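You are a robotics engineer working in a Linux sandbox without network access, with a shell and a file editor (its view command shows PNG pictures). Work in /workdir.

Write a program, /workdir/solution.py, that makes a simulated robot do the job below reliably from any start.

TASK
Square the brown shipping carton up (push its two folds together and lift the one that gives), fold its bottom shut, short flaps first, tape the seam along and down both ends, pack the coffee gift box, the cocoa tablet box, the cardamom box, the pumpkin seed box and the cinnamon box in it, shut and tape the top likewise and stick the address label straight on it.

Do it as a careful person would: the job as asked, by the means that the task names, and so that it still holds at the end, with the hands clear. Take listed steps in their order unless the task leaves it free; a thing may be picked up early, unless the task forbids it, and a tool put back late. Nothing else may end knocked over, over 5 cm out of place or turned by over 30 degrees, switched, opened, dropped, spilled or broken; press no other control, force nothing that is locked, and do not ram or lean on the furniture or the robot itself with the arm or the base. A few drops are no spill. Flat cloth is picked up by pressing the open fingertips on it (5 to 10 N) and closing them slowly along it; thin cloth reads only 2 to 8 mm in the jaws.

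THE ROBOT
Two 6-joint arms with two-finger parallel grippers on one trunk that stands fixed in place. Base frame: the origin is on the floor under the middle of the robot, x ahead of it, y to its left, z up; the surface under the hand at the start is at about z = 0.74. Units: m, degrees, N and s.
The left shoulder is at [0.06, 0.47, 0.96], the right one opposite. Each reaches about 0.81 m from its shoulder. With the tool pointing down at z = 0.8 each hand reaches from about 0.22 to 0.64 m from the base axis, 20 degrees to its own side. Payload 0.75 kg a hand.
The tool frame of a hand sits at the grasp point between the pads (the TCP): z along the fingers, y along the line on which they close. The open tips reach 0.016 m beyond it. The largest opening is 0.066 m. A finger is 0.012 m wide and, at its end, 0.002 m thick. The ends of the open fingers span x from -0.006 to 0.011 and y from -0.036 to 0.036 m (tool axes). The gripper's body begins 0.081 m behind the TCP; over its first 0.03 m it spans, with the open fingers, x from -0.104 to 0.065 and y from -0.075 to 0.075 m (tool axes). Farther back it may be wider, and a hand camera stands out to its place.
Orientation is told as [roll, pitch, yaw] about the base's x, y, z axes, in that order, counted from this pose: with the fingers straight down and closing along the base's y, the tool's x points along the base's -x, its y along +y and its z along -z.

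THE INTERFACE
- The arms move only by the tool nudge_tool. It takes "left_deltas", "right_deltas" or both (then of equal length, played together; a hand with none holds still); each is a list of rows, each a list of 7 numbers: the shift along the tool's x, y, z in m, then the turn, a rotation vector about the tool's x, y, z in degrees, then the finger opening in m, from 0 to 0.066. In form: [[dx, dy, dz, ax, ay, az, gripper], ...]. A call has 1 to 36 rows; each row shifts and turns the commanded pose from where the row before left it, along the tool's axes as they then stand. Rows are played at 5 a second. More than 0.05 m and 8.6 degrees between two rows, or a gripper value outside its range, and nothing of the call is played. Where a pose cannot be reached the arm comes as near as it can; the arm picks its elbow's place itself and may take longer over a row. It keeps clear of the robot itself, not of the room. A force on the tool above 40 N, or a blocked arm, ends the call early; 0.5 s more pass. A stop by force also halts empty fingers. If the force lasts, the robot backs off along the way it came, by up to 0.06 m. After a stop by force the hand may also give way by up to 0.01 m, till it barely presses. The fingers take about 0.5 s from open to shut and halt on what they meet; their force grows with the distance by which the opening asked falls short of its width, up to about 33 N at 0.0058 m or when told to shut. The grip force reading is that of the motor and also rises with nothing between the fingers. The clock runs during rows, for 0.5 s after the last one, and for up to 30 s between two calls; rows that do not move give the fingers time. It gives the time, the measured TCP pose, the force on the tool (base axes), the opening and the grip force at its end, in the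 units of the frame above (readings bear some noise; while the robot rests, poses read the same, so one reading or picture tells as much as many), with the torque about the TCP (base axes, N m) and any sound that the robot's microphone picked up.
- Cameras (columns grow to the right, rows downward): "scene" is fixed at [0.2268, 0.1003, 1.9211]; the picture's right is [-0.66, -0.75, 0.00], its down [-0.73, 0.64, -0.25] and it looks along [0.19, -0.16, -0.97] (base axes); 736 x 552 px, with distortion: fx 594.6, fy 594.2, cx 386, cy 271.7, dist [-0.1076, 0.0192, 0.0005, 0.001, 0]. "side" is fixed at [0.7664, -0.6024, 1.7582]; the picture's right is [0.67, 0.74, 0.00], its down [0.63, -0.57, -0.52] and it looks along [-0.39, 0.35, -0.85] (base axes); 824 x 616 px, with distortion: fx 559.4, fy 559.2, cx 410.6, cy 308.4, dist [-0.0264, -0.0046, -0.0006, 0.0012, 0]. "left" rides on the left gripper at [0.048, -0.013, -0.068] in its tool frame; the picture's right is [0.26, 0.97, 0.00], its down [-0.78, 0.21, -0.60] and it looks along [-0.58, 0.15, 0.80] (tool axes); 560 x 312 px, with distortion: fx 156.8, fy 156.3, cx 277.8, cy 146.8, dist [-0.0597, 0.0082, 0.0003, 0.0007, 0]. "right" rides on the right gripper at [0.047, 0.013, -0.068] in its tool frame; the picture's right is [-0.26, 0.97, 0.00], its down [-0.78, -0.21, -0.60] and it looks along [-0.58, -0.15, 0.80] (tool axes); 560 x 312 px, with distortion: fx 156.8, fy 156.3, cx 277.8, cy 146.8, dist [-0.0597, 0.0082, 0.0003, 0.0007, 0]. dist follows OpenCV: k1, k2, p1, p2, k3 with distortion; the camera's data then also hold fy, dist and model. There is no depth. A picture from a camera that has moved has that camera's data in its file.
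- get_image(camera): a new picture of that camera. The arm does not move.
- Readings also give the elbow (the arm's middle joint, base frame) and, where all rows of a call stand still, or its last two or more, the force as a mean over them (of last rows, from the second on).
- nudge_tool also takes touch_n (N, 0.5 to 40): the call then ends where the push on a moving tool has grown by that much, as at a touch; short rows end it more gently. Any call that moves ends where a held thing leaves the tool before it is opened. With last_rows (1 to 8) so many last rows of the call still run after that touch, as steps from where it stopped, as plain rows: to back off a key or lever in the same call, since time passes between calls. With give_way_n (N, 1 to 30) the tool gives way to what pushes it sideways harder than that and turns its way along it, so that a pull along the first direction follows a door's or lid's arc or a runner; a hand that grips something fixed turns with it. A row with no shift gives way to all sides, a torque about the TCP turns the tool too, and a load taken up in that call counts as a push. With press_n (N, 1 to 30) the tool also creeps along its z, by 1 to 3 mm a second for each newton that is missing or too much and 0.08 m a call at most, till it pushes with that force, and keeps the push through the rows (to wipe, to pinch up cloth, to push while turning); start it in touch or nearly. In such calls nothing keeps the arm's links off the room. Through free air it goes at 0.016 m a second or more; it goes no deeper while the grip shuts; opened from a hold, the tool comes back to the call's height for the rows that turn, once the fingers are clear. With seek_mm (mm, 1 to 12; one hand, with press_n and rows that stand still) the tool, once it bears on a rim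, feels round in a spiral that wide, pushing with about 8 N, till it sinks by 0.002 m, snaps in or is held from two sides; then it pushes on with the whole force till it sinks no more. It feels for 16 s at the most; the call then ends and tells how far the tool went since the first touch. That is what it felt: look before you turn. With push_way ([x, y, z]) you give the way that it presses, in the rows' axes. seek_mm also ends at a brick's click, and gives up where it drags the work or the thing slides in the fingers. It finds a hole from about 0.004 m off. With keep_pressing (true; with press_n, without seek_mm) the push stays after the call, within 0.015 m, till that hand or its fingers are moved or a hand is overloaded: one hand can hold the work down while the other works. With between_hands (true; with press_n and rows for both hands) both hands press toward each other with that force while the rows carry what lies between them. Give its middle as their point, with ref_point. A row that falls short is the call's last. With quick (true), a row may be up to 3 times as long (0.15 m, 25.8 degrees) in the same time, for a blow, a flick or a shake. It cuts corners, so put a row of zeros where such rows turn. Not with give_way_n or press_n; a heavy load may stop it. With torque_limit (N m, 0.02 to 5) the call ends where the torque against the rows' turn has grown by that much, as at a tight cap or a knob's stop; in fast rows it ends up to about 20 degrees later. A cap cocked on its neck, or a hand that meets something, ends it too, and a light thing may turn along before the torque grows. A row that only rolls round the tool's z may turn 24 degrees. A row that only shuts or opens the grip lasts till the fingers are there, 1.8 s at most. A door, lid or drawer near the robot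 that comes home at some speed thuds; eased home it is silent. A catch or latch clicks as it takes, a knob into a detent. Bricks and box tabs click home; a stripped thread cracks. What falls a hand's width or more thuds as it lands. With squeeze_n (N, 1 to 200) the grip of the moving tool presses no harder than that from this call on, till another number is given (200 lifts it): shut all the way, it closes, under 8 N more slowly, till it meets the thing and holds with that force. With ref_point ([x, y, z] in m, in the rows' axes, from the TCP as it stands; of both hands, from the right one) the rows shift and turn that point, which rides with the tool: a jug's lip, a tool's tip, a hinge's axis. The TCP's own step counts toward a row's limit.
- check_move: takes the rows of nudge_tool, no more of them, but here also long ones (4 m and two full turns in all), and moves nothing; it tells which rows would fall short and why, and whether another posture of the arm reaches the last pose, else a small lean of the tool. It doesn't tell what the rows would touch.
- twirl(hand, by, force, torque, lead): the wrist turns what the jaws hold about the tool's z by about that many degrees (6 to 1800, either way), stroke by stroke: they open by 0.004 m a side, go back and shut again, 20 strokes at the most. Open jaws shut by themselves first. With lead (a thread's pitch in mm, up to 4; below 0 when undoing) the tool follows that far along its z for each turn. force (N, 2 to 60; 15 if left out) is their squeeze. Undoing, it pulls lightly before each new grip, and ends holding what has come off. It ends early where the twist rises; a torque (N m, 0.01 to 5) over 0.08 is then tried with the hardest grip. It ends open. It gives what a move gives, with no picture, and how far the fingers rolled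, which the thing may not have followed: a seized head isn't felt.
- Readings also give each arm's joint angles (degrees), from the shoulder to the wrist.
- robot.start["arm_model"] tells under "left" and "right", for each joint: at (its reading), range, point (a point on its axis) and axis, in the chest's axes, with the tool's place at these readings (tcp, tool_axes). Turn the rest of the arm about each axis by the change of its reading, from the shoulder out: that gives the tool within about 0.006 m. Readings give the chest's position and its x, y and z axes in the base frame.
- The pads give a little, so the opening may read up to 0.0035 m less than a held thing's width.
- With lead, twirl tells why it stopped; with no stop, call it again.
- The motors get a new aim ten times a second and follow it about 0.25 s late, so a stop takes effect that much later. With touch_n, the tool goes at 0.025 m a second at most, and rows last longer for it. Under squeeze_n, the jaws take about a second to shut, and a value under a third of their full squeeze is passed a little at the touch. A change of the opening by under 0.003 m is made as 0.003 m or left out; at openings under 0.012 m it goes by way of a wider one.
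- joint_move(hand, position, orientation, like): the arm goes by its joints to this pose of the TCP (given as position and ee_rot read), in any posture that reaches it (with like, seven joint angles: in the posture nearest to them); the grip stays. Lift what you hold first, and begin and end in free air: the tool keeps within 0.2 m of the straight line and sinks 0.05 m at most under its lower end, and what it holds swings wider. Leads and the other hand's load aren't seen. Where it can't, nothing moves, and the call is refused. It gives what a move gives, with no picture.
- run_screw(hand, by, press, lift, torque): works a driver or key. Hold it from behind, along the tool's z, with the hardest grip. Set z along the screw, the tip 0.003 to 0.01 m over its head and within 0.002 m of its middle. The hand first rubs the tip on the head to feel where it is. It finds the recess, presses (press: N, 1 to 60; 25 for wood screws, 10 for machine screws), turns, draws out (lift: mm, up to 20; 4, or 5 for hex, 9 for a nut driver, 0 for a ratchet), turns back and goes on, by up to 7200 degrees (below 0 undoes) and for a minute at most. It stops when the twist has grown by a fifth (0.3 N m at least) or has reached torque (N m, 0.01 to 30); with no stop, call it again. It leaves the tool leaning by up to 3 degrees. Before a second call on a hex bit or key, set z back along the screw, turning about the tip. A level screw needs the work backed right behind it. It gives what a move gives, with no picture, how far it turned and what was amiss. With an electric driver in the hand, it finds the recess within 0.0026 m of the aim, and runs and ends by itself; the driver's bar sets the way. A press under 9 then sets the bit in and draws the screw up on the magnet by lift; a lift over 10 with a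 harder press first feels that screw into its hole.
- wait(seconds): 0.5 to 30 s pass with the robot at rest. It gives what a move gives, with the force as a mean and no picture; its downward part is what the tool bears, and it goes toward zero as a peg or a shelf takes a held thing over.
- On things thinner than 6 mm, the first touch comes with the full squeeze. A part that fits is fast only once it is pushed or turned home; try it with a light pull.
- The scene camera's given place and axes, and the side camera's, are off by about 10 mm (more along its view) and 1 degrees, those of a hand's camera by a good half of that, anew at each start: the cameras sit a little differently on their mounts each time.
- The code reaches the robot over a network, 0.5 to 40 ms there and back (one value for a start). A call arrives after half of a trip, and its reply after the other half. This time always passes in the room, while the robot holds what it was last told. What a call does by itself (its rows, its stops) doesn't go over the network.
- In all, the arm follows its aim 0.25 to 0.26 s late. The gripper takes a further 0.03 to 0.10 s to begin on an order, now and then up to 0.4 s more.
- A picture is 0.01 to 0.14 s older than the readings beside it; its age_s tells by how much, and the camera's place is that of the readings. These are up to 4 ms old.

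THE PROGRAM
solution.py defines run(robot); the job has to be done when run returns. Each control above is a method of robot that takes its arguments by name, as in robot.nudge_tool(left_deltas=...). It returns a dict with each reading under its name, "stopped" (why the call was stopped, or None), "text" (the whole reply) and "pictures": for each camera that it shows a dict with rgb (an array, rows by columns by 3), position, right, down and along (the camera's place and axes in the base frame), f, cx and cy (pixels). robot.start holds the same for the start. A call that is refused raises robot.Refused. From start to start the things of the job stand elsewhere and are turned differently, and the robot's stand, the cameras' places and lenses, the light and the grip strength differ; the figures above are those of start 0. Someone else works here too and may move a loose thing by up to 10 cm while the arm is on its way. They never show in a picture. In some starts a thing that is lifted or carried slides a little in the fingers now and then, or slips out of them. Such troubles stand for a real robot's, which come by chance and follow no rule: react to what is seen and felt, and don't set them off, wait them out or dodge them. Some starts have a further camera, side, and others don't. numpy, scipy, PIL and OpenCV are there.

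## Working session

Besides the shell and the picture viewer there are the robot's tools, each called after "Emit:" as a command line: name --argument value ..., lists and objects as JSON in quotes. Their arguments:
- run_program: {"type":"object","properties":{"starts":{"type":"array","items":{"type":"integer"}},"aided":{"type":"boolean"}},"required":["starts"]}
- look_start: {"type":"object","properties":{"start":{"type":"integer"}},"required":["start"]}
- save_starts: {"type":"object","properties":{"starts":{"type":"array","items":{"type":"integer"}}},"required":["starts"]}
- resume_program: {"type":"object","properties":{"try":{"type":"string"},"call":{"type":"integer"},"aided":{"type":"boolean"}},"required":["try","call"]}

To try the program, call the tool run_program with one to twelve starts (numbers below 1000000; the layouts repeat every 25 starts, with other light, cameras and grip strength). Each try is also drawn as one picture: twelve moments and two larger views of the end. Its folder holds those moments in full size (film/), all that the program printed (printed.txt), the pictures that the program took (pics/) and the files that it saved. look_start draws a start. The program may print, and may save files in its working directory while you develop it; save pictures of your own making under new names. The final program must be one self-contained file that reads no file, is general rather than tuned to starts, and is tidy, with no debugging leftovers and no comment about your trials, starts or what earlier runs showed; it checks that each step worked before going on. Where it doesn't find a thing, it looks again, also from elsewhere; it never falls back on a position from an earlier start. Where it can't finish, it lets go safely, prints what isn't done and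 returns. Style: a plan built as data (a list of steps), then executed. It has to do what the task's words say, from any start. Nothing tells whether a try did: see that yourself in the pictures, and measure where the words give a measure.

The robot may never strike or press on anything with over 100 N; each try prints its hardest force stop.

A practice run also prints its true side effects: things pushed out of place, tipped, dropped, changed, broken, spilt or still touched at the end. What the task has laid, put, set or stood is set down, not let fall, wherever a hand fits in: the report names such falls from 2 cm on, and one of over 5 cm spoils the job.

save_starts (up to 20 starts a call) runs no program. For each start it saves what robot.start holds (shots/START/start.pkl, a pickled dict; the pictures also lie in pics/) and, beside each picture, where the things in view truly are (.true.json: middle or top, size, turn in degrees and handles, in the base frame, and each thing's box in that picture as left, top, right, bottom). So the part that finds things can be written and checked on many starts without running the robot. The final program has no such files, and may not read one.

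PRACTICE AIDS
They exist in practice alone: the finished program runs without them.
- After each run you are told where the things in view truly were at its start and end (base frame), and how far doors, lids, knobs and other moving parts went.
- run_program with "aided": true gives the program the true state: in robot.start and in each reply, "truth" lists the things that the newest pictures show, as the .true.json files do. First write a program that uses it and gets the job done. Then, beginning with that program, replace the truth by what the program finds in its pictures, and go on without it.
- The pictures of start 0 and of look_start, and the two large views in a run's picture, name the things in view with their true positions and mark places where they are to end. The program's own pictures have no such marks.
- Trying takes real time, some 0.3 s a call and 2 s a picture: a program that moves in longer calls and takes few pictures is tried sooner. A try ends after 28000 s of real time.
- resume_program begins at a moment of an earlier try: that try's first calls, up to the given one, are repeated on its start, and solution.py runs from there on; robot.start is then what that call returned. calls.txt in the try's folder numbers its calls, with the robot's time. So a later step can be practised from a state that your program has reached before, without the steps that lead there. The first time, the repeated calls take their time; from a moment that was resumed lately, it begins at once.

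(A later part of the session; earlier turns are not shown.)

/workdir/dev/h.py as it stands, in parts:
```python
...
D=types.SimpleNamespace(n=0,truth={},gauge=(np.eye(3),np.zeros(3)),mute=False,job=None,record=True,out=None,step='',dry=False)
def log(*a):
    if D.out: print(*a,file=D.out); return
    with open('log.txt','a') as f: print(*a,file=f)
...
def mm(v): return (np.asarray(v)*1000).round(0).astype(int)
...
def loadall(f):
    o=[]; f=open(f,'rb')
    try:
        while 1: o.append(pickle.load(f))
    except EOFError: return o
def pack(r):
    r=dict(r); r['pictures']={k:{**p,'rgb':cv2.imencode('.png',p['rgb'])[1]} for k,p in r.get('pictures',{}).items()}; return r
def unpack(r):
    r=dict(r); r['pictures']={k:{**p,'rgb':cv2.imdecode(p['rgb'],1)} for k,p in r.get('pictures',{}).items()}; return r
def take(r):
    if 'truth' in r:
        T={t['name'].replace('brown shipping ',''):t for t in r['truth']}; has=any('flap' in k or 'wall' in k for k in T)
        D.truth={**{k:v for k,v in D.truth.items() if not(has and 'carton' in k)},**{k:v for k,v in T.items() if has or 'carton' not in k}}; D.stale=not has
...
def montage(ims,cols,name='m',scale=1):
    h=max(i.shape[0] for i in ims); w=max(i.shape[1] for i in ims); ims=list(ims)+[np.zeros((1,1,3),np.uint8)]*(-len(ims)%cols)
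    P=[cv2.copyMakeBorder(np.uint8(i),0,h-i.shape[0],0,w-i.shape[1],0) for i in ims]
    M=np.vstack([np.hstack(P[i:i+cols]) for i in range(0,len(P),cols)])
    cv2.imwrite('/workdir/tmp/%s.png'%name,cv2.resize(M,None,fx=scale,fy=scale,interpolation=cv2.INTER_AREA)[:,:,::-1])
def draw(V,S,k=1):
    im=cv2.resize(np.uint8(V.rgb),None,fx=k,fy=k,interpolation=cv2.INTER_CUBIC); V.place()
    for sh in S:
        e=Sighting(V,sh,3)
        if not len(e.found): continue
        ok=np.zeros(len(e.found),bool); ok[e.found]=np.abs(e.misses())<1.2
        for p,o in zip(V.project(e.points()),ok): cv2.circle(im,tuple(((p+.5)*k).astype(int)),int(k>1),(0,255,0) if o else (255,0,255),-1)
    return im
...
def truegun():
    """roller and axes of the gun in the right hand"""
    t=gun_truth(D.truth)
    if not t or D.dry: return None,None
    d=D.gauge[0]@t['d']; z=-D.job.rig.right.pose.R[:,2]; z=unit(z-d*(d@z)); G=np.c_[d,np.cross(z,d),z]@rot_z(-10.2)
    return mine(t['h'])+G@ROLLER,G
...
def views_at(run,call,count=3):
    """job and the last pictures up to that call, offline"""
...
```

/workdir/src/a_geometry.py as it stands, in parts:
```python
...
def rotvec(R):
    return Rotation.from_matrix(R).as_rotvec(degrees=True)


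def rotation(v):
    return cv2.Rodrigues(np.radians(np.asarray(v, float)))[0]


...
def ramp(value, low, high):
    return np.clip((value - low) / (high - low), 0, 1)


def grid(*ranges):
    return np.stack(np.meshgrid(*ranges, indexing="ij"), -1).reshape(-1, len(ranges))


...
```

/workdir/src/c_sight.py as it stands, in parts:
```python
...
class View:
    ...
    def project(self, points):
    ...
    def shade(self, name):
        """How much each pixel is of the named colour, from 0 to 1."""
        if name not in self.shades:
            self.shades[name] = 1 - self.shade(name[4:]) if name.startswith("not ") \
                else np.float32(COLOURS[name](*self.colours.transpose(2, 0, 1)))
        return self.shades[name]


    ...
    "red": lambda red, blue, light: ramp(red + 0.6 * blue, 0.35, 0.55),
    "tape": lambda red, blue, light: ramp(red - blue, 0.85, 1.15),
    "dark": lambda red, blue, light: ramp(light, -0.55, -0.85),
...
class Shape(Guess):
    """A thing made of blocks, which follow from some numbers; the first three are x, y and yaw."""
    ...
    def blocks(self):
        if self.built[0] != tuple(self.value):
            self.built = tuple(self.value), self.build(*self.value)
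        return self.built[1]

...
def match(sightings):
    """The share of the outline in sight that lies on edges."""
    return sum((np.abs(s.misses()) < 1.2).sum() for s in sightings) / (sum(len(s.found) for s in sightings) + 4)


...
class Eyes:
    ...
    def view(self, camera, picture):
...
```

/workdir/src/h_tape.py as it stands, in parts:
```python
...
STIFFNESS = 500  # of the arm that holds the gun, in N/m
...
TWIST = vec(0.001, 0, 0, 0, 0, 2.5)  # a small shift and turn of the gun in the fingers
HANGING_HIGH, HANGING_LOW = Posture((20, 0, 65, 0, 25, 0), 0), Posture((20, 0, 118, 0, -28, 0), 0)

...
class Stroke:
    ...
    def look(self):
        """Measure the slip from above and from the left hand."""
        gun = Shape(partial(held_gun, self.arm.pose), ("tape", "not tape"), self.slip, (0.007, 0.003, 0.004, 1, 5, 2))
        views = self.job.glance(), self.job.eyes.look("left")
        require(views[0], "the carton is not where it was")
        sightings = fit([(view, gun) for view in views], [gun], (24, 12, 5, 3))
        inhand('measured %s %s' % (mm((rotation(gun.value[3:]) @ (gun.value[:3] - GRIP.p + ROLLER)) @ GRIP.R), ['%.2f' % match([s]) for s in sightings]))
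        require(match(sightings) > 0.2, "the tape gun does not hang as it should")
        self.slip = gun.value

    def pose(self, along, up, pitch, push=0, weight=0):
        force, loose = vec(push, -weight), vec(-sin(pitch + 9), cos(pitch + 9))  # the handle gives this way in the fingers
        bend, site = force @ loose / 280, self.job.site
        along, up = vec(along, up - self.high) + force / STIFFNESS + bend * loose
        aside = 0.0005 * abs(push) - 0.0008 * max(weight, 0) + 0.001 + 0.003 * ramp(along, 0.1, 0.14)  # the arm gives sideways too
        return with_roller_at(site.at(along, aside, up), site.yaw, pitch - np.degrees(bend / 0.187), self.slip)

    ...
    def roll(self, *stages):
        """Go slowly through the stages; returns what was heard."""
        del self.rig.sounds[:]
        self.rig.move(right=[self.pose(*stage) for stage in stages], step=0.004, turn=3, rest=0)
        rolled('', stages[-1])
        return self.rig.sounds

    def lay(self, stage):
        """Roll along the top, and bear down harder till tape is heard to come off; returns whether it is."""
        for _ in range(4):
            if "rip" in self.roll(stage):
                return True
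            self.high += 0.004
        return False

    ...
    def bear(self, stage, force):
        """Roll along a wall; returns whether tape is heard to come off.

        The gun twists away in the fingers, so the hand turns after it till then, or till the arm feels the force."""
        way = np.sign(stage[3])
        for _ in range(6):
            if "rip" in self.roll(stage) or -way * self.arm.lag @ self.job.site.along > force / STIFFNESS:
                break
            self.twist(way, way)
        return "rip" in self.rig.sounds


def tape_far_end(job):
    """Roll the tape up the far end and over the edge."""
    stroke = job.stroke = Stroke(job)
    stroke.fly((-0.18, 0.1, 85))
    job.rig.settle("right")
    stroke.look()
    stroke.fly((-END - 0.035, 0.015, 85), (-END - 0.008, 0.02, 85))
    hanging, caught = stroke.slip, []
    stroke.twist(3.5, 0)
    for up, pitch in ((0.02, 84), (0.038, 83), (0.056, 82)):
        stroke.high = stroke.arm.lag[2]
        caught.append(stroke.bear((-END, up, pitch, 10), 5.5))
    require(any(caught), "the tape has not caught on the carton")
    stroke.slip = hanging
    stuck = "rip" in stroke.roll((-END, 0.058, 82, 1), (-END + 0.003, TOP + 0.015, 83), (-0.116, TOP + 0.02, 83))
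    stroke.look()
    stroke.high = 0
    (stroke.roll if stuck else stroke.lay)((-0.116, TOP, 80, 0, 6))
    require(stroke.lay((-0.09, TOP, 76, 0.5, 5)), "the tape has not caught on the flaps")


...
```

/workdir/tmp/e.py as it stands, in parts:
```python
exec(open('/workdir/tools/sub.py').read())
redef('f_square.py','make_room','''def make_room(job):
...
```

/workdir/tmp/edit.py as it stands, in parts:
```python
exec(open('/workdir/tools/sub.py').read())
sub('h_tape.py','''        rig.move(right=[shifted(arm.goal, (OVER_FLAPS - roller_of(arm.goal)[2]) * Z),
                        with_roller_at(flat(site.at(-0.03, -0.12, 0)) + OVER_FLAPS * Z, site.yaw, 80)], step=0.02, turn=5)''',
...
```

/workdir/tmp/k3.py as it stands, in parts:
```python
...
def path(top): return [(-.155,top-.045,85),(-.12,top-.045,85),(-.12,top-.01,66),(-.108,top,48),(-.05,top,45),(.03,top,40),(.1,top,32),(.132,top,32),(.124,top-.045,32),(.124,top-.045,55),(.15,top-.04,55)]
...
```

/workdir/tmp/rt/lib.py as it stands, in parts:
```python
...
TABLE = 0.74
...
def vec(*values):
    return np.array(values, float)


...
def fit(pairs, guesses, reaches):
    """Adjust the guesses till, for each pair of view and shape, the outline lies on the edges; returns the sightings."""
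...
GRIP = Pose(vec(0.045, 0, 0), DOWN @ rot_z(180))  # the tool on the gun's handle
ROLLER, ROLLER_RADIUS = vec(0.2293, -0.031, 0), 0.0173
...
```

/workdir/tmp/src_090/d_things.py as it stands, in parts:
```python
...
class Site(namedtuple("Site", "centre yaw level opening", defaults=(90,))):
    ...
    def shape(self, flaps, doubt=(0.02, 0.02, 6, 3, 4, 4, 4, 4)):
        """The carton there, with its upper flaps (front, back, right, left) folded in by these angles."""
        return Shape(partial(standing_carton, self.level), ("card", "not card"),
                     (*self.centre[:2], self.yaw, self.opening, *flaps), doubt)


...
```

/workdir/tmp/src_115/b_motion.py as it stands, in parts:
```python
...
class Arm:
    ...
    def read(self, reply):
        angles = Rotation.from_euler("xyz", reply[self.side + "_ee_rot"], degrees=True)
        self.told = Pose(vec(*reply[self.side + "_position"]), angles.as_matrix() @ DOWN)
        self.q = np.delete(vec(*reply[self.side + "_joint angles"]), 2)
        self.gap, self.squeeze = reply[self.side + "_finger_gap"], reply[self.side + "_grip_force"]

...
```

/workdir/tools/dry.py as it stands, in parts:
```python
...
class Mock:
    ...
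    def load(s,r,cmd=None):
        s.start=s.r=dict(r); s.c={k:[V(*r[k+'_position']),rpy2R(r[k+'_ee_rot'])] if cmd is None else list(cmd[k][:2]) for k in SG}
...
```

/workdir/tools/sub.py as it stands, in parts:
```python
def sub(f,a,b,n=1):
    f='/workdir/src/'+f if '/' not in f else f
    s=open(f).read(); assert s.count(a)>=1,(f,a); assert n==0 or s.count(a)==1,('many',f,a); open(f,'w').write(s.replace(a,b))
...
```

```bash
cd /workdir; awk '/MARK .* take_gun/{n++} n==1' runs/118_start1005/log.txt | tr -s ' ' | cut -c1-170 | head -75
```

```text
MARK 115 take_gun
 confirm 120 tape hand 0.79
 over 120 tape [ 444 -247] 4 err [4 0] 0.9
shut 124 roller in hand [181 33 -3] turn [0. 0.1 0.9] gap 0.0218 lag [0 0 0] [ 27 40 87 0 52 -155]
rolled 125 roller in hand [177 27 -4] turn [0.3 1.8 0.1] gap 0.0218 lag [ 0 -2 1] [ -8 34 112 82 96 -173]
up 128 roller in hand [177 28 -5] turn [0.4 2.2 0.2] gap 0.0218 lag [0 0 2] [ -8 23 111 83 96 -160]
high 130 roller in hand [175 32 -3] turn [ 0.5 2.5 -0.3] gap 0.0218 lag [-4 -1 1] [20 -1 66 1 25 1]
low 133 roller in hand [175 32 -2] turn [0.4 2.1 0.3] gap 0.0218 lag [ 0 0 -5] [ 20 0 118 0 -28 0]
done 1s 133 th=92 c [424 -36 876] yaw=161.9 tilt=0 roll=0 bb=90 fb=89 lb=92 rb=92 lag [ 4 -6 33] [ 0 0 -5]
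MARK 133 tape_far_end
 seen 136 [422 -36] [162 92 90 90 90 90] err [-2 0] yaw -0.1 th -0.3 match 0.92
measured [176 30 -1] ['0.59', '0.57'] 137 roller in hand [176 30 -2] turn [0.4 2.1 0.3] gap 0.0218 lag [1 0 0] [ 20 33 58 -93 -52 87]
 139 want [-139 20] 84 true [-137 6 14] al 82 ax [ 1 -2] lag [-14 -3 -13] slid [-2 1] 0.1 fl 90 89 rips 1
 140 want [-139 38] 83 true [-139 5 31] al 81 ax [ 1 -2] lag [-14 -3 -14] slid [-2 1] 0.1 fl 90 89 rips 1
 141 want [-139 56] 82 true [-136 8 50] al 81 ax [ 1 -2] lag [-13 -3 -14] slid [-2 1] 0.1 fl 90 89 rips 1
 142 want [-116 90] 83 true [-120 9 82] al 84 ax [-1 -3] lag [ -5 2 -13] slid [-2 1] 0.1 fl 90 89 rips 0
 seen 143 [421 -36] [162 92 90 90 90 90] err [-2 0] yaw 0.0 th 0.0 match 0.85
measured [163 30 9] ['0.27', '0.53'] 144 roller in hand [185 28 7] turn [-0.2 -1.3 -0.6] gap 0.0218 lag [ 6 1 -13] [ 24 23 80 -76 -50 67]
 145 want [-116 70] 80 true [-118 2 70] al 82 ax [ 0 -2] lag [ 0 -2 33] slid [-2 -1] 0.0 fl 90 90 rips 1
 146 want [-90 70] 76 true [-99 -1 70] al 77 ax [ 0 -1] lag [-2 -5 31] slid [-2 -3] -0.0 fl 90 90 rips 1
done 1s 146 th=92 c [422 -39 876] yaw=161.9 tilt=0 roll=0 bb=90 fb=90 lb=92 rb=92 lag [ 4 -6 33] [ 0 -5 31]
MARK 146 tape_seam
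 150 want [-60 70] 69.0 true [-80 -3 71] al 66 ax [1 0] lag [-2 -3 25] slid [-2 -3] 0.0 fl 90 90 rips 1
 151 want [-29 70] 62.0 true [-61 -3 70] al 56 ax [1 1] lag [-3 -1 17] slid [-2 -3] 0.0 fl 90 90 rips 0
 152 want [-29 70] 62.0 true [-63 -1 71] al 55 ax [1 0] lag [-1 -1 20] slid [-2 -3] 0.0 fl 90 90 rips 1
 153 want [ 2 70] 55.0 true [-38 -2 71] al 46 ax [1 1] lag [-2 0 13] slid [-2 -3] 0.0 fl 90 90 rips 1
 154 want [33 70] 48.0 true [-4 -3 71] al 40 ax [1 1] lag [-3 1 11] slid [-2 -3] 0.0 fl 90 90 rips 1
 155 want [64 70] 41.0 true [31 -2 70] al 35 ax [1 1] lag [-3 1 10] slid [-2 -3] 0.0 fl 90 90 rips 2
 156 want [95 70] 34.0 true [65 -5 69] al 29 ax [2 2] lag [-2 2 6] slid [-2 -3] 0.0 fl 90 90 rips 0
 157 want [95 70] 34.0 true [63 -2 70] al 28 ax [2 1] lag [-2 3 10] slid [-2 -3] 0.0 fl 90 90 rips 1
 seen 158 [420 -40] [162 92 90 90 90 90] err [-2 0] yaw -0.2 th 0.2 match 0.80
done 1s 158 th=92 c [422 -39 876] yaw=161.9 tilt=0 roll=0 bb=90 fb=90 lb=92 rb=92 lag [ 5 -3 23] [ 3 2 10]
MARK 158 tape_near_end
 159 want [145 60] 30 true [114 1 70] al 24 ax [1 1] lag [-1 2 7] slid [-2 1] 0.2 fl 90 90 rips 1
 160 want [139 38] 30 true [84 0 70] al 17 ax [2 0] lag [ 0 3 10] slid [-2 1] 0.2 fl 90 90 rips 1
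 161 want [139 38] 30 true [72 3 69] al 15 ax [1 1] lag [-2 3 4] slid [-2 1] 0.2 fl 90 90 rips 0
 162 want [139 38] 30 true [68 0 70] al 14 ax [1 1] lag [-3 3 3] slid [-2 1] 0.2 fl 90 90 rips 0
 163 want [139 38] 30 true [65 0 75] al 12 ax [1 1] lag [-2 3 2] slid [-2 1] 0.2 fl 90 90 rips 0
SND 164 snap
 164 want [139 38] 30 true [61 0 79] al 10 ax [1 1] lag [-2 3 0] slid [-2 1] 0.2 fl 90 90 rips 0
 165 want [139 38] 30 true [58 0 88] al 7 ax [2 1] lag [-3 3 1] slid [-2 1] 0.2 fl 90 90 rips 0
 166 want [139 38] 30 true [55 0 96] al 4 ax [2 1] lag [-2 3 1] slid [-2 1] 0.2 fl 90 90 rips 0
 167 want [139 22] 30 true [52 1 87] al 2 ax [1 1] lag [-2 3 1] slid [-2 1] 0.2 fl 90 90 rips 0
 168 want [139 22] 30 true [51 1 93] al -0 ax [1 1] lag [-2 3 0] slid [-2 1] 0.2 fl 90 90 rips 0
 169 want [139 22] 30 true [ 49 0 101] al -3 ax [2 1] lag [-2 3 1] slid [-2 1] 0.2 fl 90 90 rips 0
 170 want [139 22] 30 true [ 46 1 110] al -6 ax [1 1] lag [-2 3 0] slid [-2 1] 0.2 fl 90 90 rips 0
 171 want [139 22] 30 true [ 45 1 118] al -8 ax [2 1] lag [-2 3 0] slid [-2 1] 0.2 fl 90 90 rips 0
 172 want [139 22] 30 true [ 44 1 127] al -11 ax [1 1] lag [-3 3 0] slid [-2 1] 0.2 fl 90 90 rips 0
 173 want [139 6] 30 true [ 43 3 119] al -13 ax [1 2] lag [-2 3 0] slid [-2 1] 0.2 fl 90 90 rips 0
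 174 want [139 6] 30 true [ 43 2 125] al -15 ax [1 1] lag [-2 3 1] slid [-2 1] 0.2 fl 90 90 rips 0
 175 want [139 6] 30 true [ 44 2 133] al -18 ax [1 1] lag [-2 3 1] slid [-2 1] 0.2 fl 90 90 rips 0
 176 want [139 6] 30 true [ 43 0 140] al -20 ax [2 1] lag [-3 3 1] slid [-2 1] 0.2 fl 90 90 rips 0
 177 want [139 6] 30 true [ 44 1 149] al -23 ax [2 1] lag [-3 2 0] slid [-2 1] 0.2 fl 90 90 rips 0
 178 want [139 6] 30 true [ 46 2 156] al -26 ax [2 1] lag [-3 2 0] slid [-2 1] 0.2 fl 90 90 rips 0
 179 want [139 18] 38 true [ 30 3 160] al -20 ax [1 2] lag [-2 2 -8] slid [-2 1] 0.1 fl 90 90 rips 0
 180 want [139 15] 46 true [ 10 3 142] al -13 ax [1 3] lag [-3 3 -8] slid [-2 1] 0.1 fl 90 90 rips 0
 181 want [139 12] 52 true [ -4 1 124] al -6 ax [1 3] lag [-2 3 -8] slid [-2 1] 0.1 fl 90 90 rips 0
 182 want [139 9] 58 true [-16 -1 106] al -0 ax [2 3] lag [-3 3 -8] slid [-2 1] 0.1 fl 90 90 rips 0
 183 want [149 4] 62 true [-14 1 97] al 4 ax [1 2] lag [-4 2 -3] slid [-2 1] 0.1 fl 90 90 rips 0
 184 want [164 0] 66 true [-5 2 86] al 7 ax [1 1] lag [-3 2 1] slid [-2 1] 0.1 fl 90 90 rips 0
 185 want [179 -4] 66 true [ 9 3 80] al 8 ax [0 2] lag [-3 2 0] slid [-2 1] 0.1 fl 90 90 rips 0
 186 want [194 -8] 66 true [25 1 75] al 8 ax [1 2] lag [-2 2 -1] slid [-2 1] 0.1 fl 90 90 rips 0
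TROUBLE 188 tape_near_end the tape has not been cut
at 188 th=92 c [423 -36 876] yaw=161.9 tilt=0 roll=0 bb=90 fb=90 lb=91 rb=92 lag [ 0 -1 -2] [ 1 3 -5]
PRINT Trouble: the tape has not been cut
MARK 188 let_go
over 199 roller in hand [185 29 3] turn [-0.1 -0.7 0.5] gap 0.0218 lag [ 0 0 -1] [ -7 23 111 83 96 -160]
laid 201 roller in hand [189 29 -3] turn [ 0.1 0.4 -0.5] gap 0.0218 lag [-1 1 -2] [ 28 39 90 1 51 -155]
done 0s 205 STALE th=92 c [423 -37 876] yaw=161.9 tilt=0 roll=0 bb=90 fb=90 lb=91 rb=92 lag [-5 -2 1] [-1 -1 1]
MARK 205 review
 seen 209 [421 -36] [162 92 -9 2 18 0] err [-2 0] yaw -0.2 th 0.4 match 0.50 0.47 0.42
 seen 209 [422 -36] [162 92 11 13 42 48] err [-1 0] yaw -0.1 th -0.1 match 0.63 0.50 0.54
 seen 209 [421 -36] [162 92 11 9 87 90] err [-2 0] yaw -0.0 th 0.2 match 0.64 0.48 0.55
 seen 209 [422 -36] [162 92 90 87 88 90] err [-1 0] yaw -0.1 th -0.3 match 0.82 0.85 0.81
done 7s 210 STALE th=92 c [423 -36 876] yaw=161.9 tilt=0 roll=0 bb=90 fb=90 lb=91 rb=92 lag [-1 -1 3] [ 1 -1 0]
```

```bash
cd /workdir; cat > tmp/v.py <<'EOF'
exec(open('/workdir/dev/h.py').read())
ims=[]
for run,call in (('118_start1005',144),('118_start5',None)):
    if call is None:
        call=int([l for l in open('runs/%s/log.txt'%run) if l.startswith('measured')][1].split("']")[1].split()[0])
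    job,V=views_at(run,call,2)
    r,G=truegun(); arm=job.rig.right; P=arm.pose
    ax=P.R@GRIP.R.T; rv=rotvec(ax.T@G); sh=rotation(rv).T@(ax.T@(r-P.p))-ROLLER+GRIP.p
    true=np.r_[sh,rv]; print(true)
    for v in V:
        gun=Shape(partial(held_gun,P),("tape","not tape"),true,(0.007,0.003,0.004,1,5,2))
        im=draw(v,[gun],2); s=cv2.resize(np.uint8(np.dstack([v.shade('tape')*255]*3)),None,fx=2,fy=2)
        c=(v.project(gun.blocks[3,0][None])[0]*2).astype(int); x,y=np.clip(c-(230,200),0,(im.shape[1]-460,im.shape[0]-400))
        ims+=[im[y:y+400,x:x+460],s[y:y+400,x:x+460]]
montage(ims,4)
EOF
python tmp/v.py
```

```text
[ 0.001   0.0015 -0.0031 -0.2459  1.3258  0.6118]
[ 0.0023  0.0017 -0.0011 -0.1839  0.9921  0.6075]
```

View /workdir/tmp/m.png

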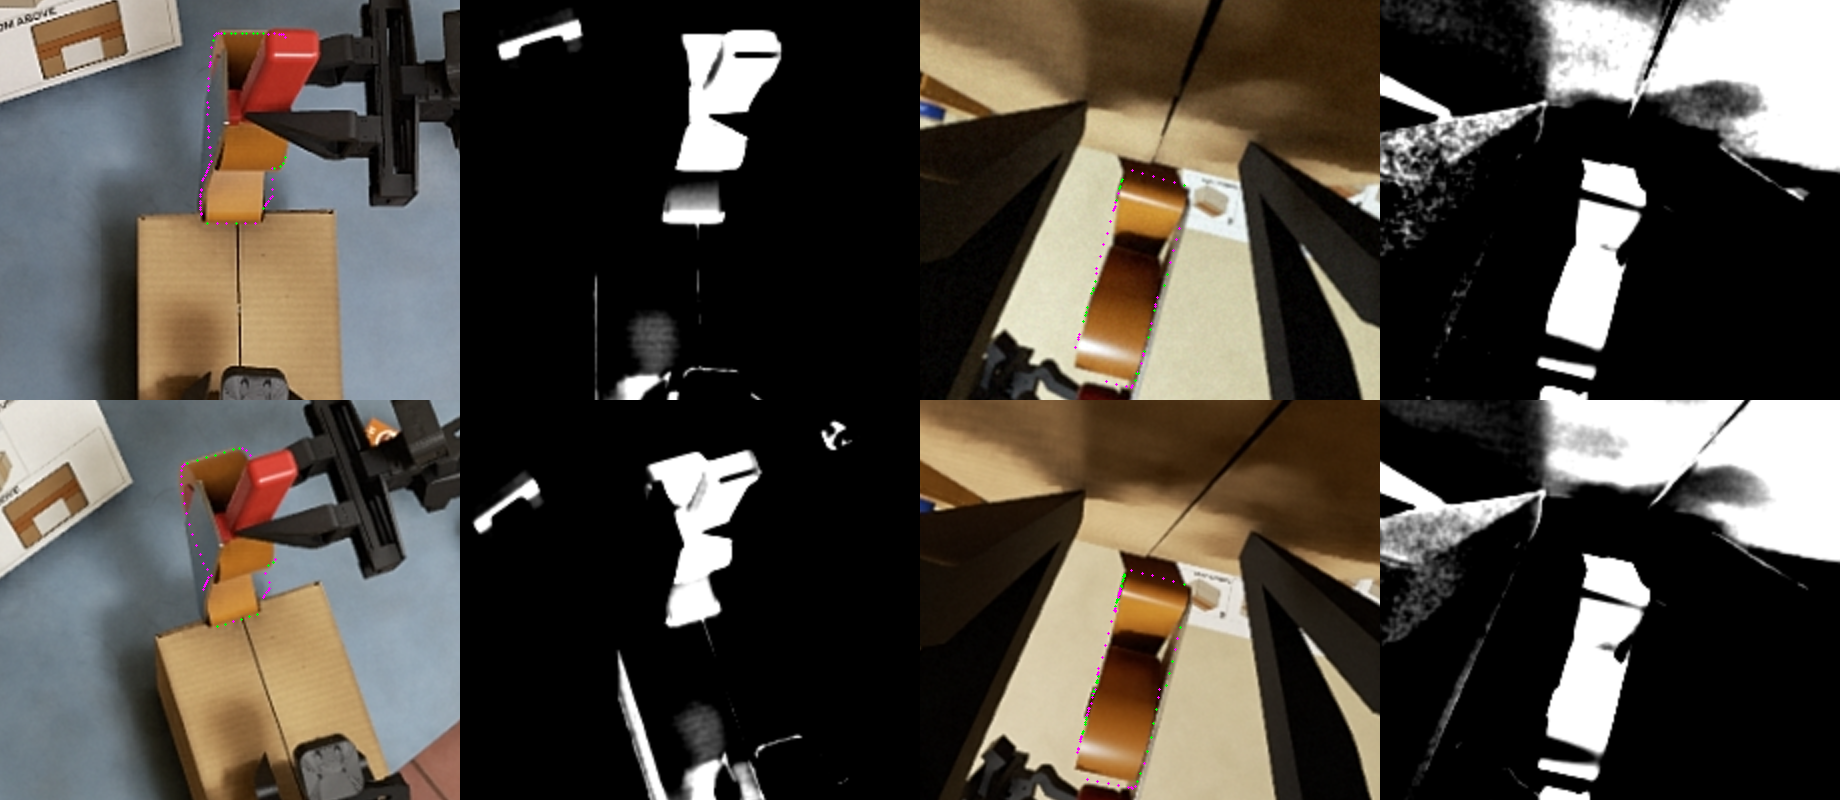

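```bash
cd /workdir; cat > tmp/collect_gun.py <<'EOF'
exec(open('/workdir/dev/h.py').read())
D.record=False; D.out=sys.stdout
cases=[]
for d in sorted(glob.glob('runs/11[2-9]_*')):
    if not os.path.exists(d+'/marks.pkl'): continue
    run=os.path.basename(d); M=loadall(d+'/marks.pkl'); RR=loadall(d+'/replies.pkl'); R={n:(k,r) for n,k,r in RR}
    calls=[int(l.split("']")[1].split()[0]) for l in open(d+'/log.txt') if l.startswith('measured')]
    for a,b in zip(M,M[1:]):
        if a[1]!='tape_far_end': continue
        cs=[c for c in calls if a[0]<c<=b[0]]
        if len(cs)!=2: continue
        try: job,D.gauge,D.truth=pickle.loads(a[3])
        except Exception as e: break
        D.job=job; looks=[]
        for n in range(a[0]+1,cs[1]+1):
            k,r=R[n]
            if not r: continue
            take(r)
            if 'left_position' in r:
                last={k:v for k,v in r.items() if k not in('pictures','truth')}
                for arm in job.rig.arms.values(): arm.read(r)
            if n in cs:
                rr,G=truegun(); P=job.rig.right.pose
                looks.append((last,R[n-1][1]['pictures']['scene'],r['pictures']['left'],(rr-P.p)@P.R,rotvec((P.R@GRIP.R.T).T@G)))
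        cases.append((run,a[0],a[3],looks))
print(len(cases)); pickle.dump(cases,open('tmp/gun_cases.pkl','wb'))
EOF
python tmp/collect_gun.py
cat > tmp/ev_gun.py <<'EOF'
exec(open('/workdir/dev/h.py').read())
D.record=False; D.out=sys.stdout
cases=pickle.load(open('tmp/gun_cases.pkl','rb'))
def roller(v): return (rotation(v[3:]) @ (v[:3] - GRIP.p + ROLLER)) @ GRIP.R
def variant(k,P,slip,views,second):
    if k>=1:
        for v in views: v.shades['tape']=cv2.morphologyEx(v.shade('tape'),cv2.MORPH_CLOSE,np.ones((7,7),np.uint8))
    spread=(0.007, 0.003, 0.004, 1, 5, 2); reaches=(24,12,5,3)
    if k>=2 and second: slip=slip+(0.004,0,0,0,0,0); spread=(0.003, 0.002, 0.003, 1, 4, 1.5)
    if k==3 and second: reaches=(12,5,3)
    gun = Shape(partial(held_gun, P), ("tape", "not tape"), slip, spread)
    s=fit([(view, gun) for view in views], [gun], reaches)
    return gun.value,match(s)
E=[]
for run,n,blob,looks in cases:
    job,_,_=pickle.loads(blob); o=[]; e=[]
    for k in range(4):
        slip=vec(-0.005, 0, 0, 0, 3, 0); ek=[]
        for i,(last,ps,pl,true,rv) in enumerate(looks):
            for arm in job.rig.arms.values(): arm.read(last)
            views=[job.eyes.view(c,unpack({'pictures':{c:p}})['pictures'][c]) for c,p in (('scene',ps),('left',pl))]
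            slip,m=variant(k,job.rig.right.pose,slip,views,i); ek.append((roller(slip)-true)*1000)
        e.append(ek)
    E.append(e); e=np.array(e)
    if np.abs(e).max()>6: print(run,n,'sq %.0f'%job.rig.right.squeeze,'true',mm(looks[0][3]),mm(looks[1][3]-looks[0][3]),*[str(x.round().astype(int)).replace('\n','') for x in e])
E=np.array(E); print('mean',E.mean(0).round(1).reshape(4,-1),'sd',E.std(0).round(1).reshape(4,-1),'max',np.abs(E).max(0).round(1).reshape(4,-1),sep='\n')
d=np.array([l[1][3]-l[0][3] for *_,l in cases])*1000; print('change',d.mean(0),d.std(0),d.min(0),d.max(0))
EOF
python tmp/ev_gun.py
```

```text
58
117_start21 136 sq 33 true [176  31  -8] [ 5 -3  7] [[ 0  0  1] [ 7 -5  0]] [[ 0  0  3] [ 7 -5  0]] [[ 0  0  3] [ 2 -2  0]] [[ 0  0  3] [ 6 -4  0]]
117_start23 134 sq 22 true [176  34   7] [ 9 -2  9] [[ 0 -2  2] [ 7 -5  1]] [[ 1 -2  2] [ 4 -4  1]] [[ 1 -2  2] [ 0 -3  1]] [[ 1 -2  2] [ 1 -3  1]]
118_start1005 133 sq 20 true [176  30  -2] [ 9 -3 10] [[  0  -1   1] [-23   2   2]] [[-1 -1  0] [ 4 -4 -1]] [[-1 -1  0] [ 4 -4 -1]] [[-1 -1  0] [ 4 -4 -1]]
118_start1005 240 sq 20 true [177  28  -2] [9 0 6] [[  0   1   1] [-22  12   4]] [[ 0  1  1] [ 4 -2 -1]] [[ 0  1  1] [ 4 -1 -1]] [[ 0  1  1] [ 4 -1 -1]]
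mean
[[-0.  -0.4  0.7  2.6 -2.   0.5]
 [-0.2 -0.4  0.8  3.3 -2.4  0.2]
 [-0.2 -0.4  0.8  2.9 -2.2  0.1]
 [-0.2 -0.4  0.8  3.  -2.2  0.2]]
sd
[[1.2 1.2 1.4 5.  2.5 1.5]
 [1.1 1.2 1.5 1.7 1.6 1.5]
 [1.1 1.2 1.5 1.4 1.5 1.5]
 [1.1 1.2 1.5 1.4 1.5 1.5]]
max
[[ 4.4  3.4  3.8 22.7 11.7  3.8]
 [ 2.7  3.4  4.9  6.9  5.4  3.3]
 [ 2.7  3.4  4.9  5.1  5.4  3.4]
 [ 2.7  3.4  4.9  5.6  5.2  3.5]]
change [ 6.608  -1.8528  4.5802] [2.0032 1.3301 3.9748] [ 3.8212 -6.074  -2.097 ] [12.0695  0.5734 20.0605]
```

```bash
cd /workdir; cat > tmp/ed.py <<'EOF'
exec(open('/workdir/tools/sub.py').read())
sub('c_sight.py','''"tape": lambda red, blue, light: ramp(red - blue, 0.85, 1.15),''','''"tape": lambda red, blue, light: ndimage.grey_closing(ramp(red - blue, 0.85, 1.15), 7),  # across its glints''')
sub('h_tape.py','(0.007, 0.003, 0.004, 1, 5, 2))','(0.004, 0.003, 0.004, 1, 5, 2))')
sub('h_tape.py','0.0005 * abs(push)','0.0004 * abs(push)')
sub('h_tape.py','''    stroke.look()
    stroke.high = 0
''','''    stroke.slip = hanging + DRAWN_OUT
    stroke.look()
    stroke.high = 0
''')
sub('h_tape.py','''HANGING_HIGH, HANGING_LOW =''','''DRAWN_OUT = vec(0.004, 0, 0, 0, 0, 0)  # of them by the pull of the tape
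HANGING_HIGH, HANGING_LOW =''')
sub('h_tape.py','''            if "rip" in self.roll(stage):
                return True
            self.high += 0.004
''','''            heard = self.roll(stage)
            if self.arm.lag[2] > 0.024:  # the gun has slid out of the fingers a little
                self.slip = self.slip + 2 * DRAWN_OUT
            if "rip" in heard:
                return True
            self.high += 0.004
''')
sub('h_tape.py','''            if "rip" in self.roll(stage) or -way * self.arm.lag @ self.job.site.along > force / STIFFNESS:
                break
''','''            if "rip" in self.roll(stage) or -way * self.arm.lag @ self.job.site.along > force / STIFFNESS or abs(self.slip[5]) > 33:
                break
''')
EOF
python tmp/ed.py; grep -h "left the tool" runs/1[01]*/log.txt | wc -l; grep -H "left the tool" runs/1[01]*/log.txt | cut -c1-150 | tail -30; grep -H TROUBLE runs/1[01]*/log.txt | sed 's/log.txt:TROUBLE//' | cut -c6-120 | tail -50; for d in runs/11[2-8]*; do awk '/MARK/{s=$3} s~/tape_seam|far_end/ && /want \[.* 70\]/' $d/log.txt; done | grep -o "lag \[[^]]*\]" | tr -d '[]' | awk '{print $4}' | sort -n | uniq -c | tr '\n' ' ' | tr -s ' '
```

```text
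3
runs/109_start5/log.txt:STOP 453 stopped in row 16 (right hand): the held thing left the tool; the commanded pose is now th
runs/111_start3/log.txt:STOP 237 stopped in row 5 (left hand): the held thing left the tool; the commanded pose is now the 
runs/116_start4/log.txt:STOP 137 stopped in row 9 (right hand): the held thing left the tool; the commanded pose is now the
100_start0/ 130 take_gun the right arm cannot follow the way to [ 0.46 -0.45  0.91]
100_start1/ 446 check_tape the tape does not run down both ends
100_start1/ 538 check_tape the tape does not run down both ends
100_start2/ 39 open_carton the fingers have slipped over the carton's folds
100_start2/ 212 check_tape the seam is not taped all along
100_start2/ 305 check_tape the seam is not taped all along
100_start5/ 197 check_tape the seam is not taped all along
100_start5/ 225 take_gun the gun's handle is not between the fingers
100_start5/ 259 take_gun the gun's handle is not between the fingers
101_start1/ 161 tape_far_end the tape has not caught on the flaps
105_start1/ 203 roll_carton the carton does not look as it should
105_start1/ 214 review the carton does not look as it should
105_start1/ 225 review the carton does not look as it should
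105_start5/ 244 pack_box_coco the cocoa tablet box is not between the fingers
105_start5/ 267 pack_box_coco the cocoa tablet box is not between the fingers
105_start5/ 285 pack_box_coco the cocoa tablet box is not between the fingers
108_start5/ 259 pack_box_coco the cocoa tablet box is not to be found
108_start5/ 296 pack_box_coco the cocoa tablet box is not to be found
109_start5/ 347 fold_top_short_flaps the back flap does not lie on the short ones
111_start3/ 238 pack_box_coff the coffee gift box is not between the fingers
112_start11/ 58 stand_carton_up the carton does not look as it should
112_start11/ 69 review the carton does not look as it should
112_start11/ 80 review the carton does not look as it should
114_start11/ 39 open_carton the fingers have slipped over the carton's folds
114_start17/ 454 take_label the address label is not to be found
114_start17/ 490 take_label the address label is not to be found
114_start17/ 525 take_label the address label is not to be found
114_start18/ 240 pack_box_coff the coffee gift box is not between the fingers
114_start19/ 228 pack_box_coff the coffee gift box is not between the fingers
114_start20/ 239 pack_box_coff the left arm cannot follow the way to [0.44 0.09 0.86]
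114_start20/ 264 pack_box_coff the left arm cannot follow the way to [0.43 0.07 0.86]
114_start20/ 286 pack_box_coff the left arm cannot follow the way to [0.43 0.07 0.94]
116_start22/ 497 rub_label the label does not lie straight on the carton
116_start22/ 518 rub_label the label does not lie straight on the carton
116_start22/ 540 rub_label the label does not lie straight on the carton
116_start4/ 141 take_gun the tape gun has slipped from the fingers
117_start1/ 425 check_tape the tape does not run down both ends
117_start5/ 51 stand_carton_up the flap is not between the fingers
117_start5/ 77 stand_carton_up the carton does not look as it should
117_start5/ 88 review the carton does not look as it should
118_start1005/ 188 tape_near_end the tape has not been cut
118_start1005/ 256 tape_far_end the tape has not caught on the flaps
 4 4 11 5 32 6 48 7 69 8 83 9 66 10 73 11 37 12 23 13 8 14 3 15 2 17 1 20 3 21 1 22 1 23 1 25 1 26 1 30 2 31 2 33 1 37 awk: fatal: cannot open file `runs/115_start0/log.txt' for reading: No such file or directory
```

```bash
cd /workdir; cat src/i_pack.py src/j_label.py
```

```text
# --------------------------------------------------------------------------- turning over and packing

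def on_long_walls(site, grip, roll, squeeze):
    """Fingertips on both long walls, at grip (along, up) from their middle before the carton was rolled by that angle.

    The right ones press midway between the left ones, so that both of these bear and the carton cannot swing."""
    turn, pitch = rotation(-roll * site.across), roll / 10  # the fingertips hold only end on
    return [tips_at(site.at(0, way * (WIDTH / 2 - squeeze), 0) + turn @ (grip[0] * site.along + grip[1] * Z),
                    turn @ aim(-way * site.across * cos(pitch) + site.along * sin(pitch), x=site.along), gap)
            for way, gap in ((1, 0.064), (-1, 0.014))]


def roll_carton(job, site, grip):
    """Press the carton between both hands, and roll it a quarter turn to stand at that site."""
    rig, start, end = job.rig, job.site, job.room_for(site, *on_long_walls(site, grip, 90, -0.015))
    if start.level in (end.level, ON_BOTTOM):
        return

    def held(roll, lift, squeeze=0.004):
        share, level = roll / 90, (start if roll < 45 else end).level
        site = Site(start.centre + share * (end.centre - start.centre), start.yaw + share * wrap(end.yaw - start.yaw),
                    level + lift * (0.97 - level))
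        return on_long_walls(site, grip, roll, squeeze)

    rig.swing(*map(Arm.start_of, rig.arms.values(), zip(held(0, 1, -0.03), held(0, 0), held(45, 1), held(90, 1), held(90, 0))))
    rig.move(*held(0, 0, -0.02))
    rig.settle()
    rig.move(*held(0, 0), step=0.004, rest=2)
    forces('squeezed'); angles()
    rig.follow([held(roll, lift) for roll, lift in ((0, 0.3), (8, 0.7), (20, 1), (35, 1))], step=0.012, turn=5)
    forces('rolled'); angles()
    rig.follow([held(roll, lift) for roll, lift in ((50, 1), (70, 1), (82, 0.7), (90, 0.25))], step=0.012, turn=5)
    forces('rolled'); angles()
    rig.move(*held(90, 0), step=0.005)
    forces('down'); angles()
    rig.move(*held(90, 0, -0.025), step=0.008)
    rig.move(*held(90, 1, -0.04))
    job.inspect(*(Carton(site, UP if site.level == ON_BOTTOM else SHUT) for site in (end, start)))
    require(job.site.level == end.level, "the carton has not rolled over")


Slot = namedtuple("Slot", "along across height roll pitches")  # the hand leans so as to fit between the flaps
FLOOR = TABLE + 2 * SHEET


def holding_box(size, slot, pitch, centre, axes):
    """The tool's pose on a box with this centre and these axes; a negative pitch leans as a positive, the hand turned round."""
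    fingers = aim(-Z * cos(pitch) - X * sin(abs(pitch)), x=X if pitch >= 0 else -X)
    return Pose(centre + axes @ vec(-0.15 * slot.along, 0, size[2] / 2 - 0.007), axes @ fingers, min(size[1] + 0.016, OPEN))


def on_box(job, arm, name, slot, box):
    """The pose in which to take the lying box, from whichever end suits the arm and the things around."""
    size = 2 * np.linalg.norm(box.blocks[0, 1:], axis=1)

    def merit(pose):
        q = np.array([arm.joints_for(arm.eased(backed(pose, height))) for height in (0, 0.07)])
        freedom = min((q - JOINT_MIN).min(), (JOINT_MAX - q).min(), q[:, 4].min(), 25) - abs(q[0, 5]) / 30
        room = clearance(hand_at(pose), job.all_but(name))[0]
        return freedom + 2000 * min(room, 0.015) - 1000 * arm.strain(pose)

    return max((holding_box(size, slot, pitch, box.blocks[0, 0], rot_z(box.yaw + turn))
                for pitch in slot.pitches for turn in (0, 180)), key=merit)


def drag_clear(job, arm, name, grasp):
    """Press on a box and slide it to the nearest place where the fingers fit beside it."""
    box, others, move = job.loose[name], job.all_but(name), partial(job.rig.move_one, arm)
    shifts = grid(np.arange(-0.08, 0.085, 0.01), np.arange(-0.08, 0.085, 0.01), [0])
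    shifts = shifts[box.centre[0] + shifts[:, 0] > job.near_edge + 0.06]
    room = np.minimum(clearance(hand_at(grasp), others, shifts), 0.015)
    room += sum(np.minimum(clearance(box.blocks, others, share * shifts), 0.005) for share in (0.3, 0.6, 1))
    strain = vec(*(arm.strain(shifted(grasp, shift)) for shift in shifts))
    shift = shifts[np.argmax(10 * room - np.linalg.norm(shifts, axis=1) - 3 * strain)]
    top = tips_at(box.blocks[0, 0] + box.blocks[0, 3], grasp.R, 0.02)
    move([top._replace(p=arm.goal.p), backed(top, 0.015)], step=0.012)
    move([shifted(top, -0.012 * Z), shifted(top, 1.15 * shift - 0.012 * Z), shifted(top, shift + 0.02 * Z)], step=0.005)
    move(backed(shifted(top, shift), 0.11))
    log('dragged', mm(shift))


def pack_box(job, name, slot):
    """Take a box from the table and set it down in its slot in the carton."""
    rig, box = job.rig, job.loose[name]
    arm, size = rig.left if box.centre[1] > 0 else rig.right, BOXES[name].size
    move, site, outward = partial(rig.move_one, arm), job.site, np.sign(slot.across) * job.site.across
    for _ in range(3):
        grasp = job.hover_over(name, arm, partial(on_box, job, arm, name, slot), 0.078)
        log('room', mm(clearance(hand_at(grasp), job.all_but(name))))
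        if clearance(hand_at(grasp), job.all_but(name))[0] > -0.003:
            break
        drag_clear(job, arm, name, grasp)
    move(backed(grasp, 0.035), step=0.012)
    rig.settle(arm.side)
    move(grasp, step=0.008)
    rig.grip(**{arm.side: 0})
    job.taken = Taken(arm, name, grasp)
    move(shifted(grasp, 0.05 * Z, 0), step=0.012)
    boxlog(name, arm, 'lifted')
    require(abs(arm.gap - size[1]) < 0.006, f"the {name} is not between the fingers")

    centre = flat(site.at(slot.along, slot.across, 0))
    centre[2] = FLOOR + slot.height + (size[1] * sin(slot.roll) + size[2] * cos(slot.roll)) / 2
    pitch = min(slot.pitches, key=lambda pitch: abs(sin(pitch) + grasp.R[2, 0]))
    down = holding_box(size, slot, pitch, centre, rot_z(site.yaw) @ rot_x(-np.sign(slot.across) * slot.roll))._replace(gap=0)
    inward = -np.sign(slot.along) * site.along
    way_in = [Pose(vec(*(down.p + aside * outward + ahead * inward)[:2], max(z, down.p[2] + 0.012)), down.R, 0)
              for aside, ahead, z in ((-0.02, 0.025, 1), (-0.01, 0.02, 0.945), (0.005, 0.015, 0.9), (0.005, 0.012, 0.86),
                                      (-0.008, 0.006, 0.835), (-0.006, 0, 0.815), (0, 0, 0))]
    high = Pose(flat(grasp.p) + Z, grasp.R, 0)
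    rig.swing_one(arm, [high, way_in[0]])
    rig.settle(arm.side)
    boxlog(name, arm, 'over')
    require(abs(arm.gap - size[1]) < 0.006, f"the {name} has slipped from the fingers")
    move(way_in[1:], step=0.01)
    boxlog(name, arm, 'in')
    move(down, step=0.005, rest=2)
    boxlog(name, arm, 'down')
    job.taken = None
    rig.grip(**{arm.side: grasp.gap})
    boxlog(name, arm, 'open')
    move([pose._replace(gap=grasp.gap) for pose in way_in[::-1]], step=0.012)
    boxlog(name, arm, 'out')
    arm.trim[:] = 0
    rig.swing_one(arm, [high, PARKED])
    view = job.glance(UP)
    require(view, "the carton is not where it was")
    require(name not in job.update(view), f"the {name} is not in the carton")
    del job.loose[name]


def fold_top_short_flaps(job, along):
    """Fold both short flaps in, wedge them with the right hand's open fingers, and shut the back flap on them with the left."""
    rig, site = job.rig, job.site
    if job.carton.flaps[:2].min() > 70:
        return

    def upright(point, lean, gap=OPEN):
        return tips_at(point, aim(site.across * sin(lean) - Z * cos(lean), x=-site.across), gap)

    def folded(angle, off=0):
        far = on_flap(site.at(-LENGTH / 2, 0.008, SHORT_HINGE), -site.along, angle, 0.071, off)
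        return (on_short_flap(site, 1, angle, np.interp(angle, (30, 90), (0.06, 0.045)), 57, off),
                upright(far + OPEN / 2 * site.along, 6))

    def wedge(along, across, up, lean=15, gap=OPEN):
        return upright(site.at(along, across, SHORT_HINGE + up), lean, gap)

    def trapping(angle, off=0):
        return on_long_flaps(site, angle, along, off)[0]

    come_down_to(rig, folded(0, 0.02))
    rig.follow([folded(angle) for angle in (0, 15, 30, 45, 60, 75, 90, 105)], step=0.006)
    angles('both'); wedgelog()
    rig.move(folded(124)[0], [wedge(-0.004, 0, -0.025, 10), wedge(0, -0.008, -0.04)], step=0.005)
    rig.move(right=wedge(0.001 - rig.right.lag @ site.along, -0.008, -0.039 - rig.right.lag[2] / 2), step=0.005)
    angles('wedge'); wedgelog()
    rig.move(left=[folded(90)[0], backed(folded(90)[0], 0.04), shifted(backed(folded(90)[0], 0.04), 0.09 * Z)], step=0.012)
    angles('left out'); wedgelog()
    rig.move(left=[shifted(trapping(0, 0.02), 0.06 * Z), trapping(0, 0.02)], step=0.015)
    rig.move(left=[trapping(angle) for angle in (0, 15, 30, 45, 60, 75)], step=0.006)
    angles('trap')
    rig.grip(right=0.02)
    angles('narrow')
    rig.move(right=[backed(rig.right.goal, 0.07), wedge(-0.02, -0.05, 0.13, 10, 0)], step=0.01)
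    rig.move(left=[trapping(angle) for angle in (90, TRAPPED)], step=0.006)
    rig.swing(right=PARKED)
    angles('right out')
    view = job.glance((0, 88, 90, 90))
    require(view and abs(rig.left.tips[2] - site.level - LONG_HINGE) < 0.012 and lid_shows(view, job.site, 1),
            "the back flap does not lie on the short ones")


# --------------------------------------------------------------------------- the label

LABEL_LENGTH, LABEL_BITE, LABEL_ACROSS = 0.114, 0.013, 0.04


def pinching_label(point, yaw, pitch, gap=0):
    """The fingertips one above the other at the point, pointing toward yaw."""
    return tips_at(point, aim(heading(yaw) * cos(pitch) - Z * sin(pitch), y=-Z), gap)


def label_end(label):
    return label.blocks[0, 0] + (LABEL_LENGTH / 2 - LABEL_BITE) * heading(label.yaw)


def take_label(job):
    rig, arm, label = job.rig, job.rig.left, job.loose["address label"]
    job.hover_over("address label", arm, lambda shape: tips_at(label_end(shape), pointing(shape.yaw + 180, 55, -1), OPEN), 0.06)
    back, grasp = heading(label.yaw), pinching_label(label_end(label), label.yaw + 180, 20, 0.03)
    ready = shifted(grasp, 0.035 * back)
    rig.swing(left=[arm.start_of([shifted(ready, 0.06 * Z), ready, grasp])])
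    rig.move(left=ready)
    rig.settle("left")
    rig.move(left=grasp, step=0.008)
    rig.settle("left")
    labellog('at')
    rig.grip(left=0)
    job.taken = Taken(arm, "address label", grasp)
    rig.move(left=[shifted(grasp, drawn * back + up * Z, 0) for drawn, up in ((0.02, 0.02), (0.06, 0.07))], step=0.005)
    rig.move(left=shifted(grasp, 0.08 * back + 0.16 * Z, 0), step=0.015)
    labellog('up')


def sloping_label(z, x, y, yaw, slope):
    """The label, from the point at which it is pinched."""
    axes = rot_z(yaw) @ rot_y(slope)
    return block(vec(x, y, z) + (LABEL_LENGTH / 2 - LABEL_BITE) * axes[:, 0], axes, (LABEL_LENGTH / 2, 0.038, 0.0002))[None]


def rubbing(site, along, across, up, gap=0):
    return tips_at(site.at(along, across, LONG_HINGE + SHEET / 2 + up), pointing(site.yaw - 90, 58), gap)


def stick_label(job):
    """Lay the label down beside the seam, free end first, and press it on before letting go."""
    rig, arm, site = job.rig, job.rig.left, job.site
    free, yaw, offset = LABEL_LENGTH - LABEL_BITE, site.yaw - 180, 0 * Z

    def laying(slope, up=0, back=0, gap=0):
        point = site.at(free * cos(slope) - LABEL_LENGTH / 2 + back, LABEL_ACROSS, LONG_HINGE + 0.004 + free * sin(slope) + up)
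        return pinching_label(point - offset, yaw, 28, gap)

    rig.move(left=shifted(laying(39), 0.05 * Z + 0.1 * site.across), step=0.02, turn=5)
    rig.move(left=laying(39, 0.025))
    rig.settle("left")
    view = job.glance()
    require(view, "the carton is not where it was")
    label = Shape(partial(sloping_label, arm.tips[2]), ("white", "not white"), (*arm.tips[:2], yaw, 39), (0.008, 0.008, 8, 3))
    sightings = fit([(view, label)], [label], (12, 6, 3))
    log('held', mm(label.centre - flat(arm.tips)), label.value[2:] - (yaw, 0), match(sightings))
    labellog('held')
    require(match(sightings) > 0.4, "the label is not between the fingers")
    site, offset = job.site, label.centre - flat(arm.tips)
    yaw += wrap(site.yaw - 180 - label.yaw)
    rig.move(left=laying(39, 0.015), step=0.006)
    rig.settle("left")
    rig.move(left=[laying(slope) for slope in (39, 33, 25, 15, 5, 0)], step=0.004)
    labellog('laid')
    rig.swing(right=rubbing(site, -0.022, LABEL_ACROSS, 0.06, 0.05))
    rig.move(right=rubbing(site, -0.022, LABEL_ACROSS, -0.01, 0.05), step=0.008)
    job.taken = None
    rig.grip(left=0.008)
    rig.move(left=laying(0, 0.003, 0.03, 0.008), step=0.003)
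    labellog('drawn')
    rig.move(laying(0, 0.04, 0.06), rubbing(site, -0.022, LABEL_ACROSS, 0.04), step=0.012)


def rub_label(job):
    """Rub the label on, lane by lane, while the left hand keeps the carton from sliding."""
    rig, site = job.rig, job.site
    holding = on_seam(site, -0.022, 0.1, 0.06, 0, 55, 20)
    rig.swing(left=shifted(holding, 0.07 * Z))
    rig.move(left=holding, step=0.01)
    for across in LABEL_ACROSS + vec(0, -0.027, 0.027):
        rig.move(right=rubbing(site, -0.05, across, 0.025), step=0.012)
        rig.settle("right")
        rig.move(right=[rubbing(site, along, across, up) for along, up in ((-0.05, -0.005), (0.058, -0.005), (0.05, 0.025))], step=0.008)
        labellog('rubbed'); angles()
    rig.back_off(0.12)
    rig.swing(PARKED, PARKED)
    view, site = job.glance(), job.site
    require(view, "the carton is not where it was")
    label = Shape(partial(lying_label, z=site.level + LONG_HINGE + SHEET / 2), ("not card", "card"),
                  (*site.at(0, LABEL_ACROSS, 0)[:2], site.yaw), LOOSE)
    found = match(fit([(view, label)], [label], (14, 7, 3)))
    log('label', found, mm((label.centre - site.centre) @ np.c_[site.along, site.across]), wrap(label.yaw - site.yaw))
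    require(found > FOUND and abs(wrap(label.yaw - site.yaw)) < 5, "the label does not lie straight on the carton")
```

```bash
cd /workdir; cat > tmp/v.py <<'EOF'
exec(open('/workdir/dev/h.py').read())
job,V=views_at('118_start1005',4,1); v=V[0]
# rectify the far part of the table
xs=np.arange(1.0,0.6,-0.0005); ys=np.arange(0.3,-0.4,-0.0005)
P=grid(xs,ys,[TABLE]); px=v.project(P).reshape(len(xs),len(ys),2)
im=cv2.remap(np.uint8(v.rgb),np.float32(px),None,cv2.INTER_CUBIC)
end=cv2.imread(sorted(glob.glob('runs/118_start1005/film/*'))[-1])[:,:,::-1]
montage([im,end],2,scale=.7); print(sorted(os.listdir('runs/118_start1005/film')))
EOF
python tmp/v.py
```

```text
['00_0s.png', '01_114s.png', '02_203s.png', '03_433s.png', '04_618s.png', '05_754s.png', '06_951s.png', '07_1047s.png', '08_1156s.png', '09_1276s.png', '10_1390s.png', '11_1501s.png']
```

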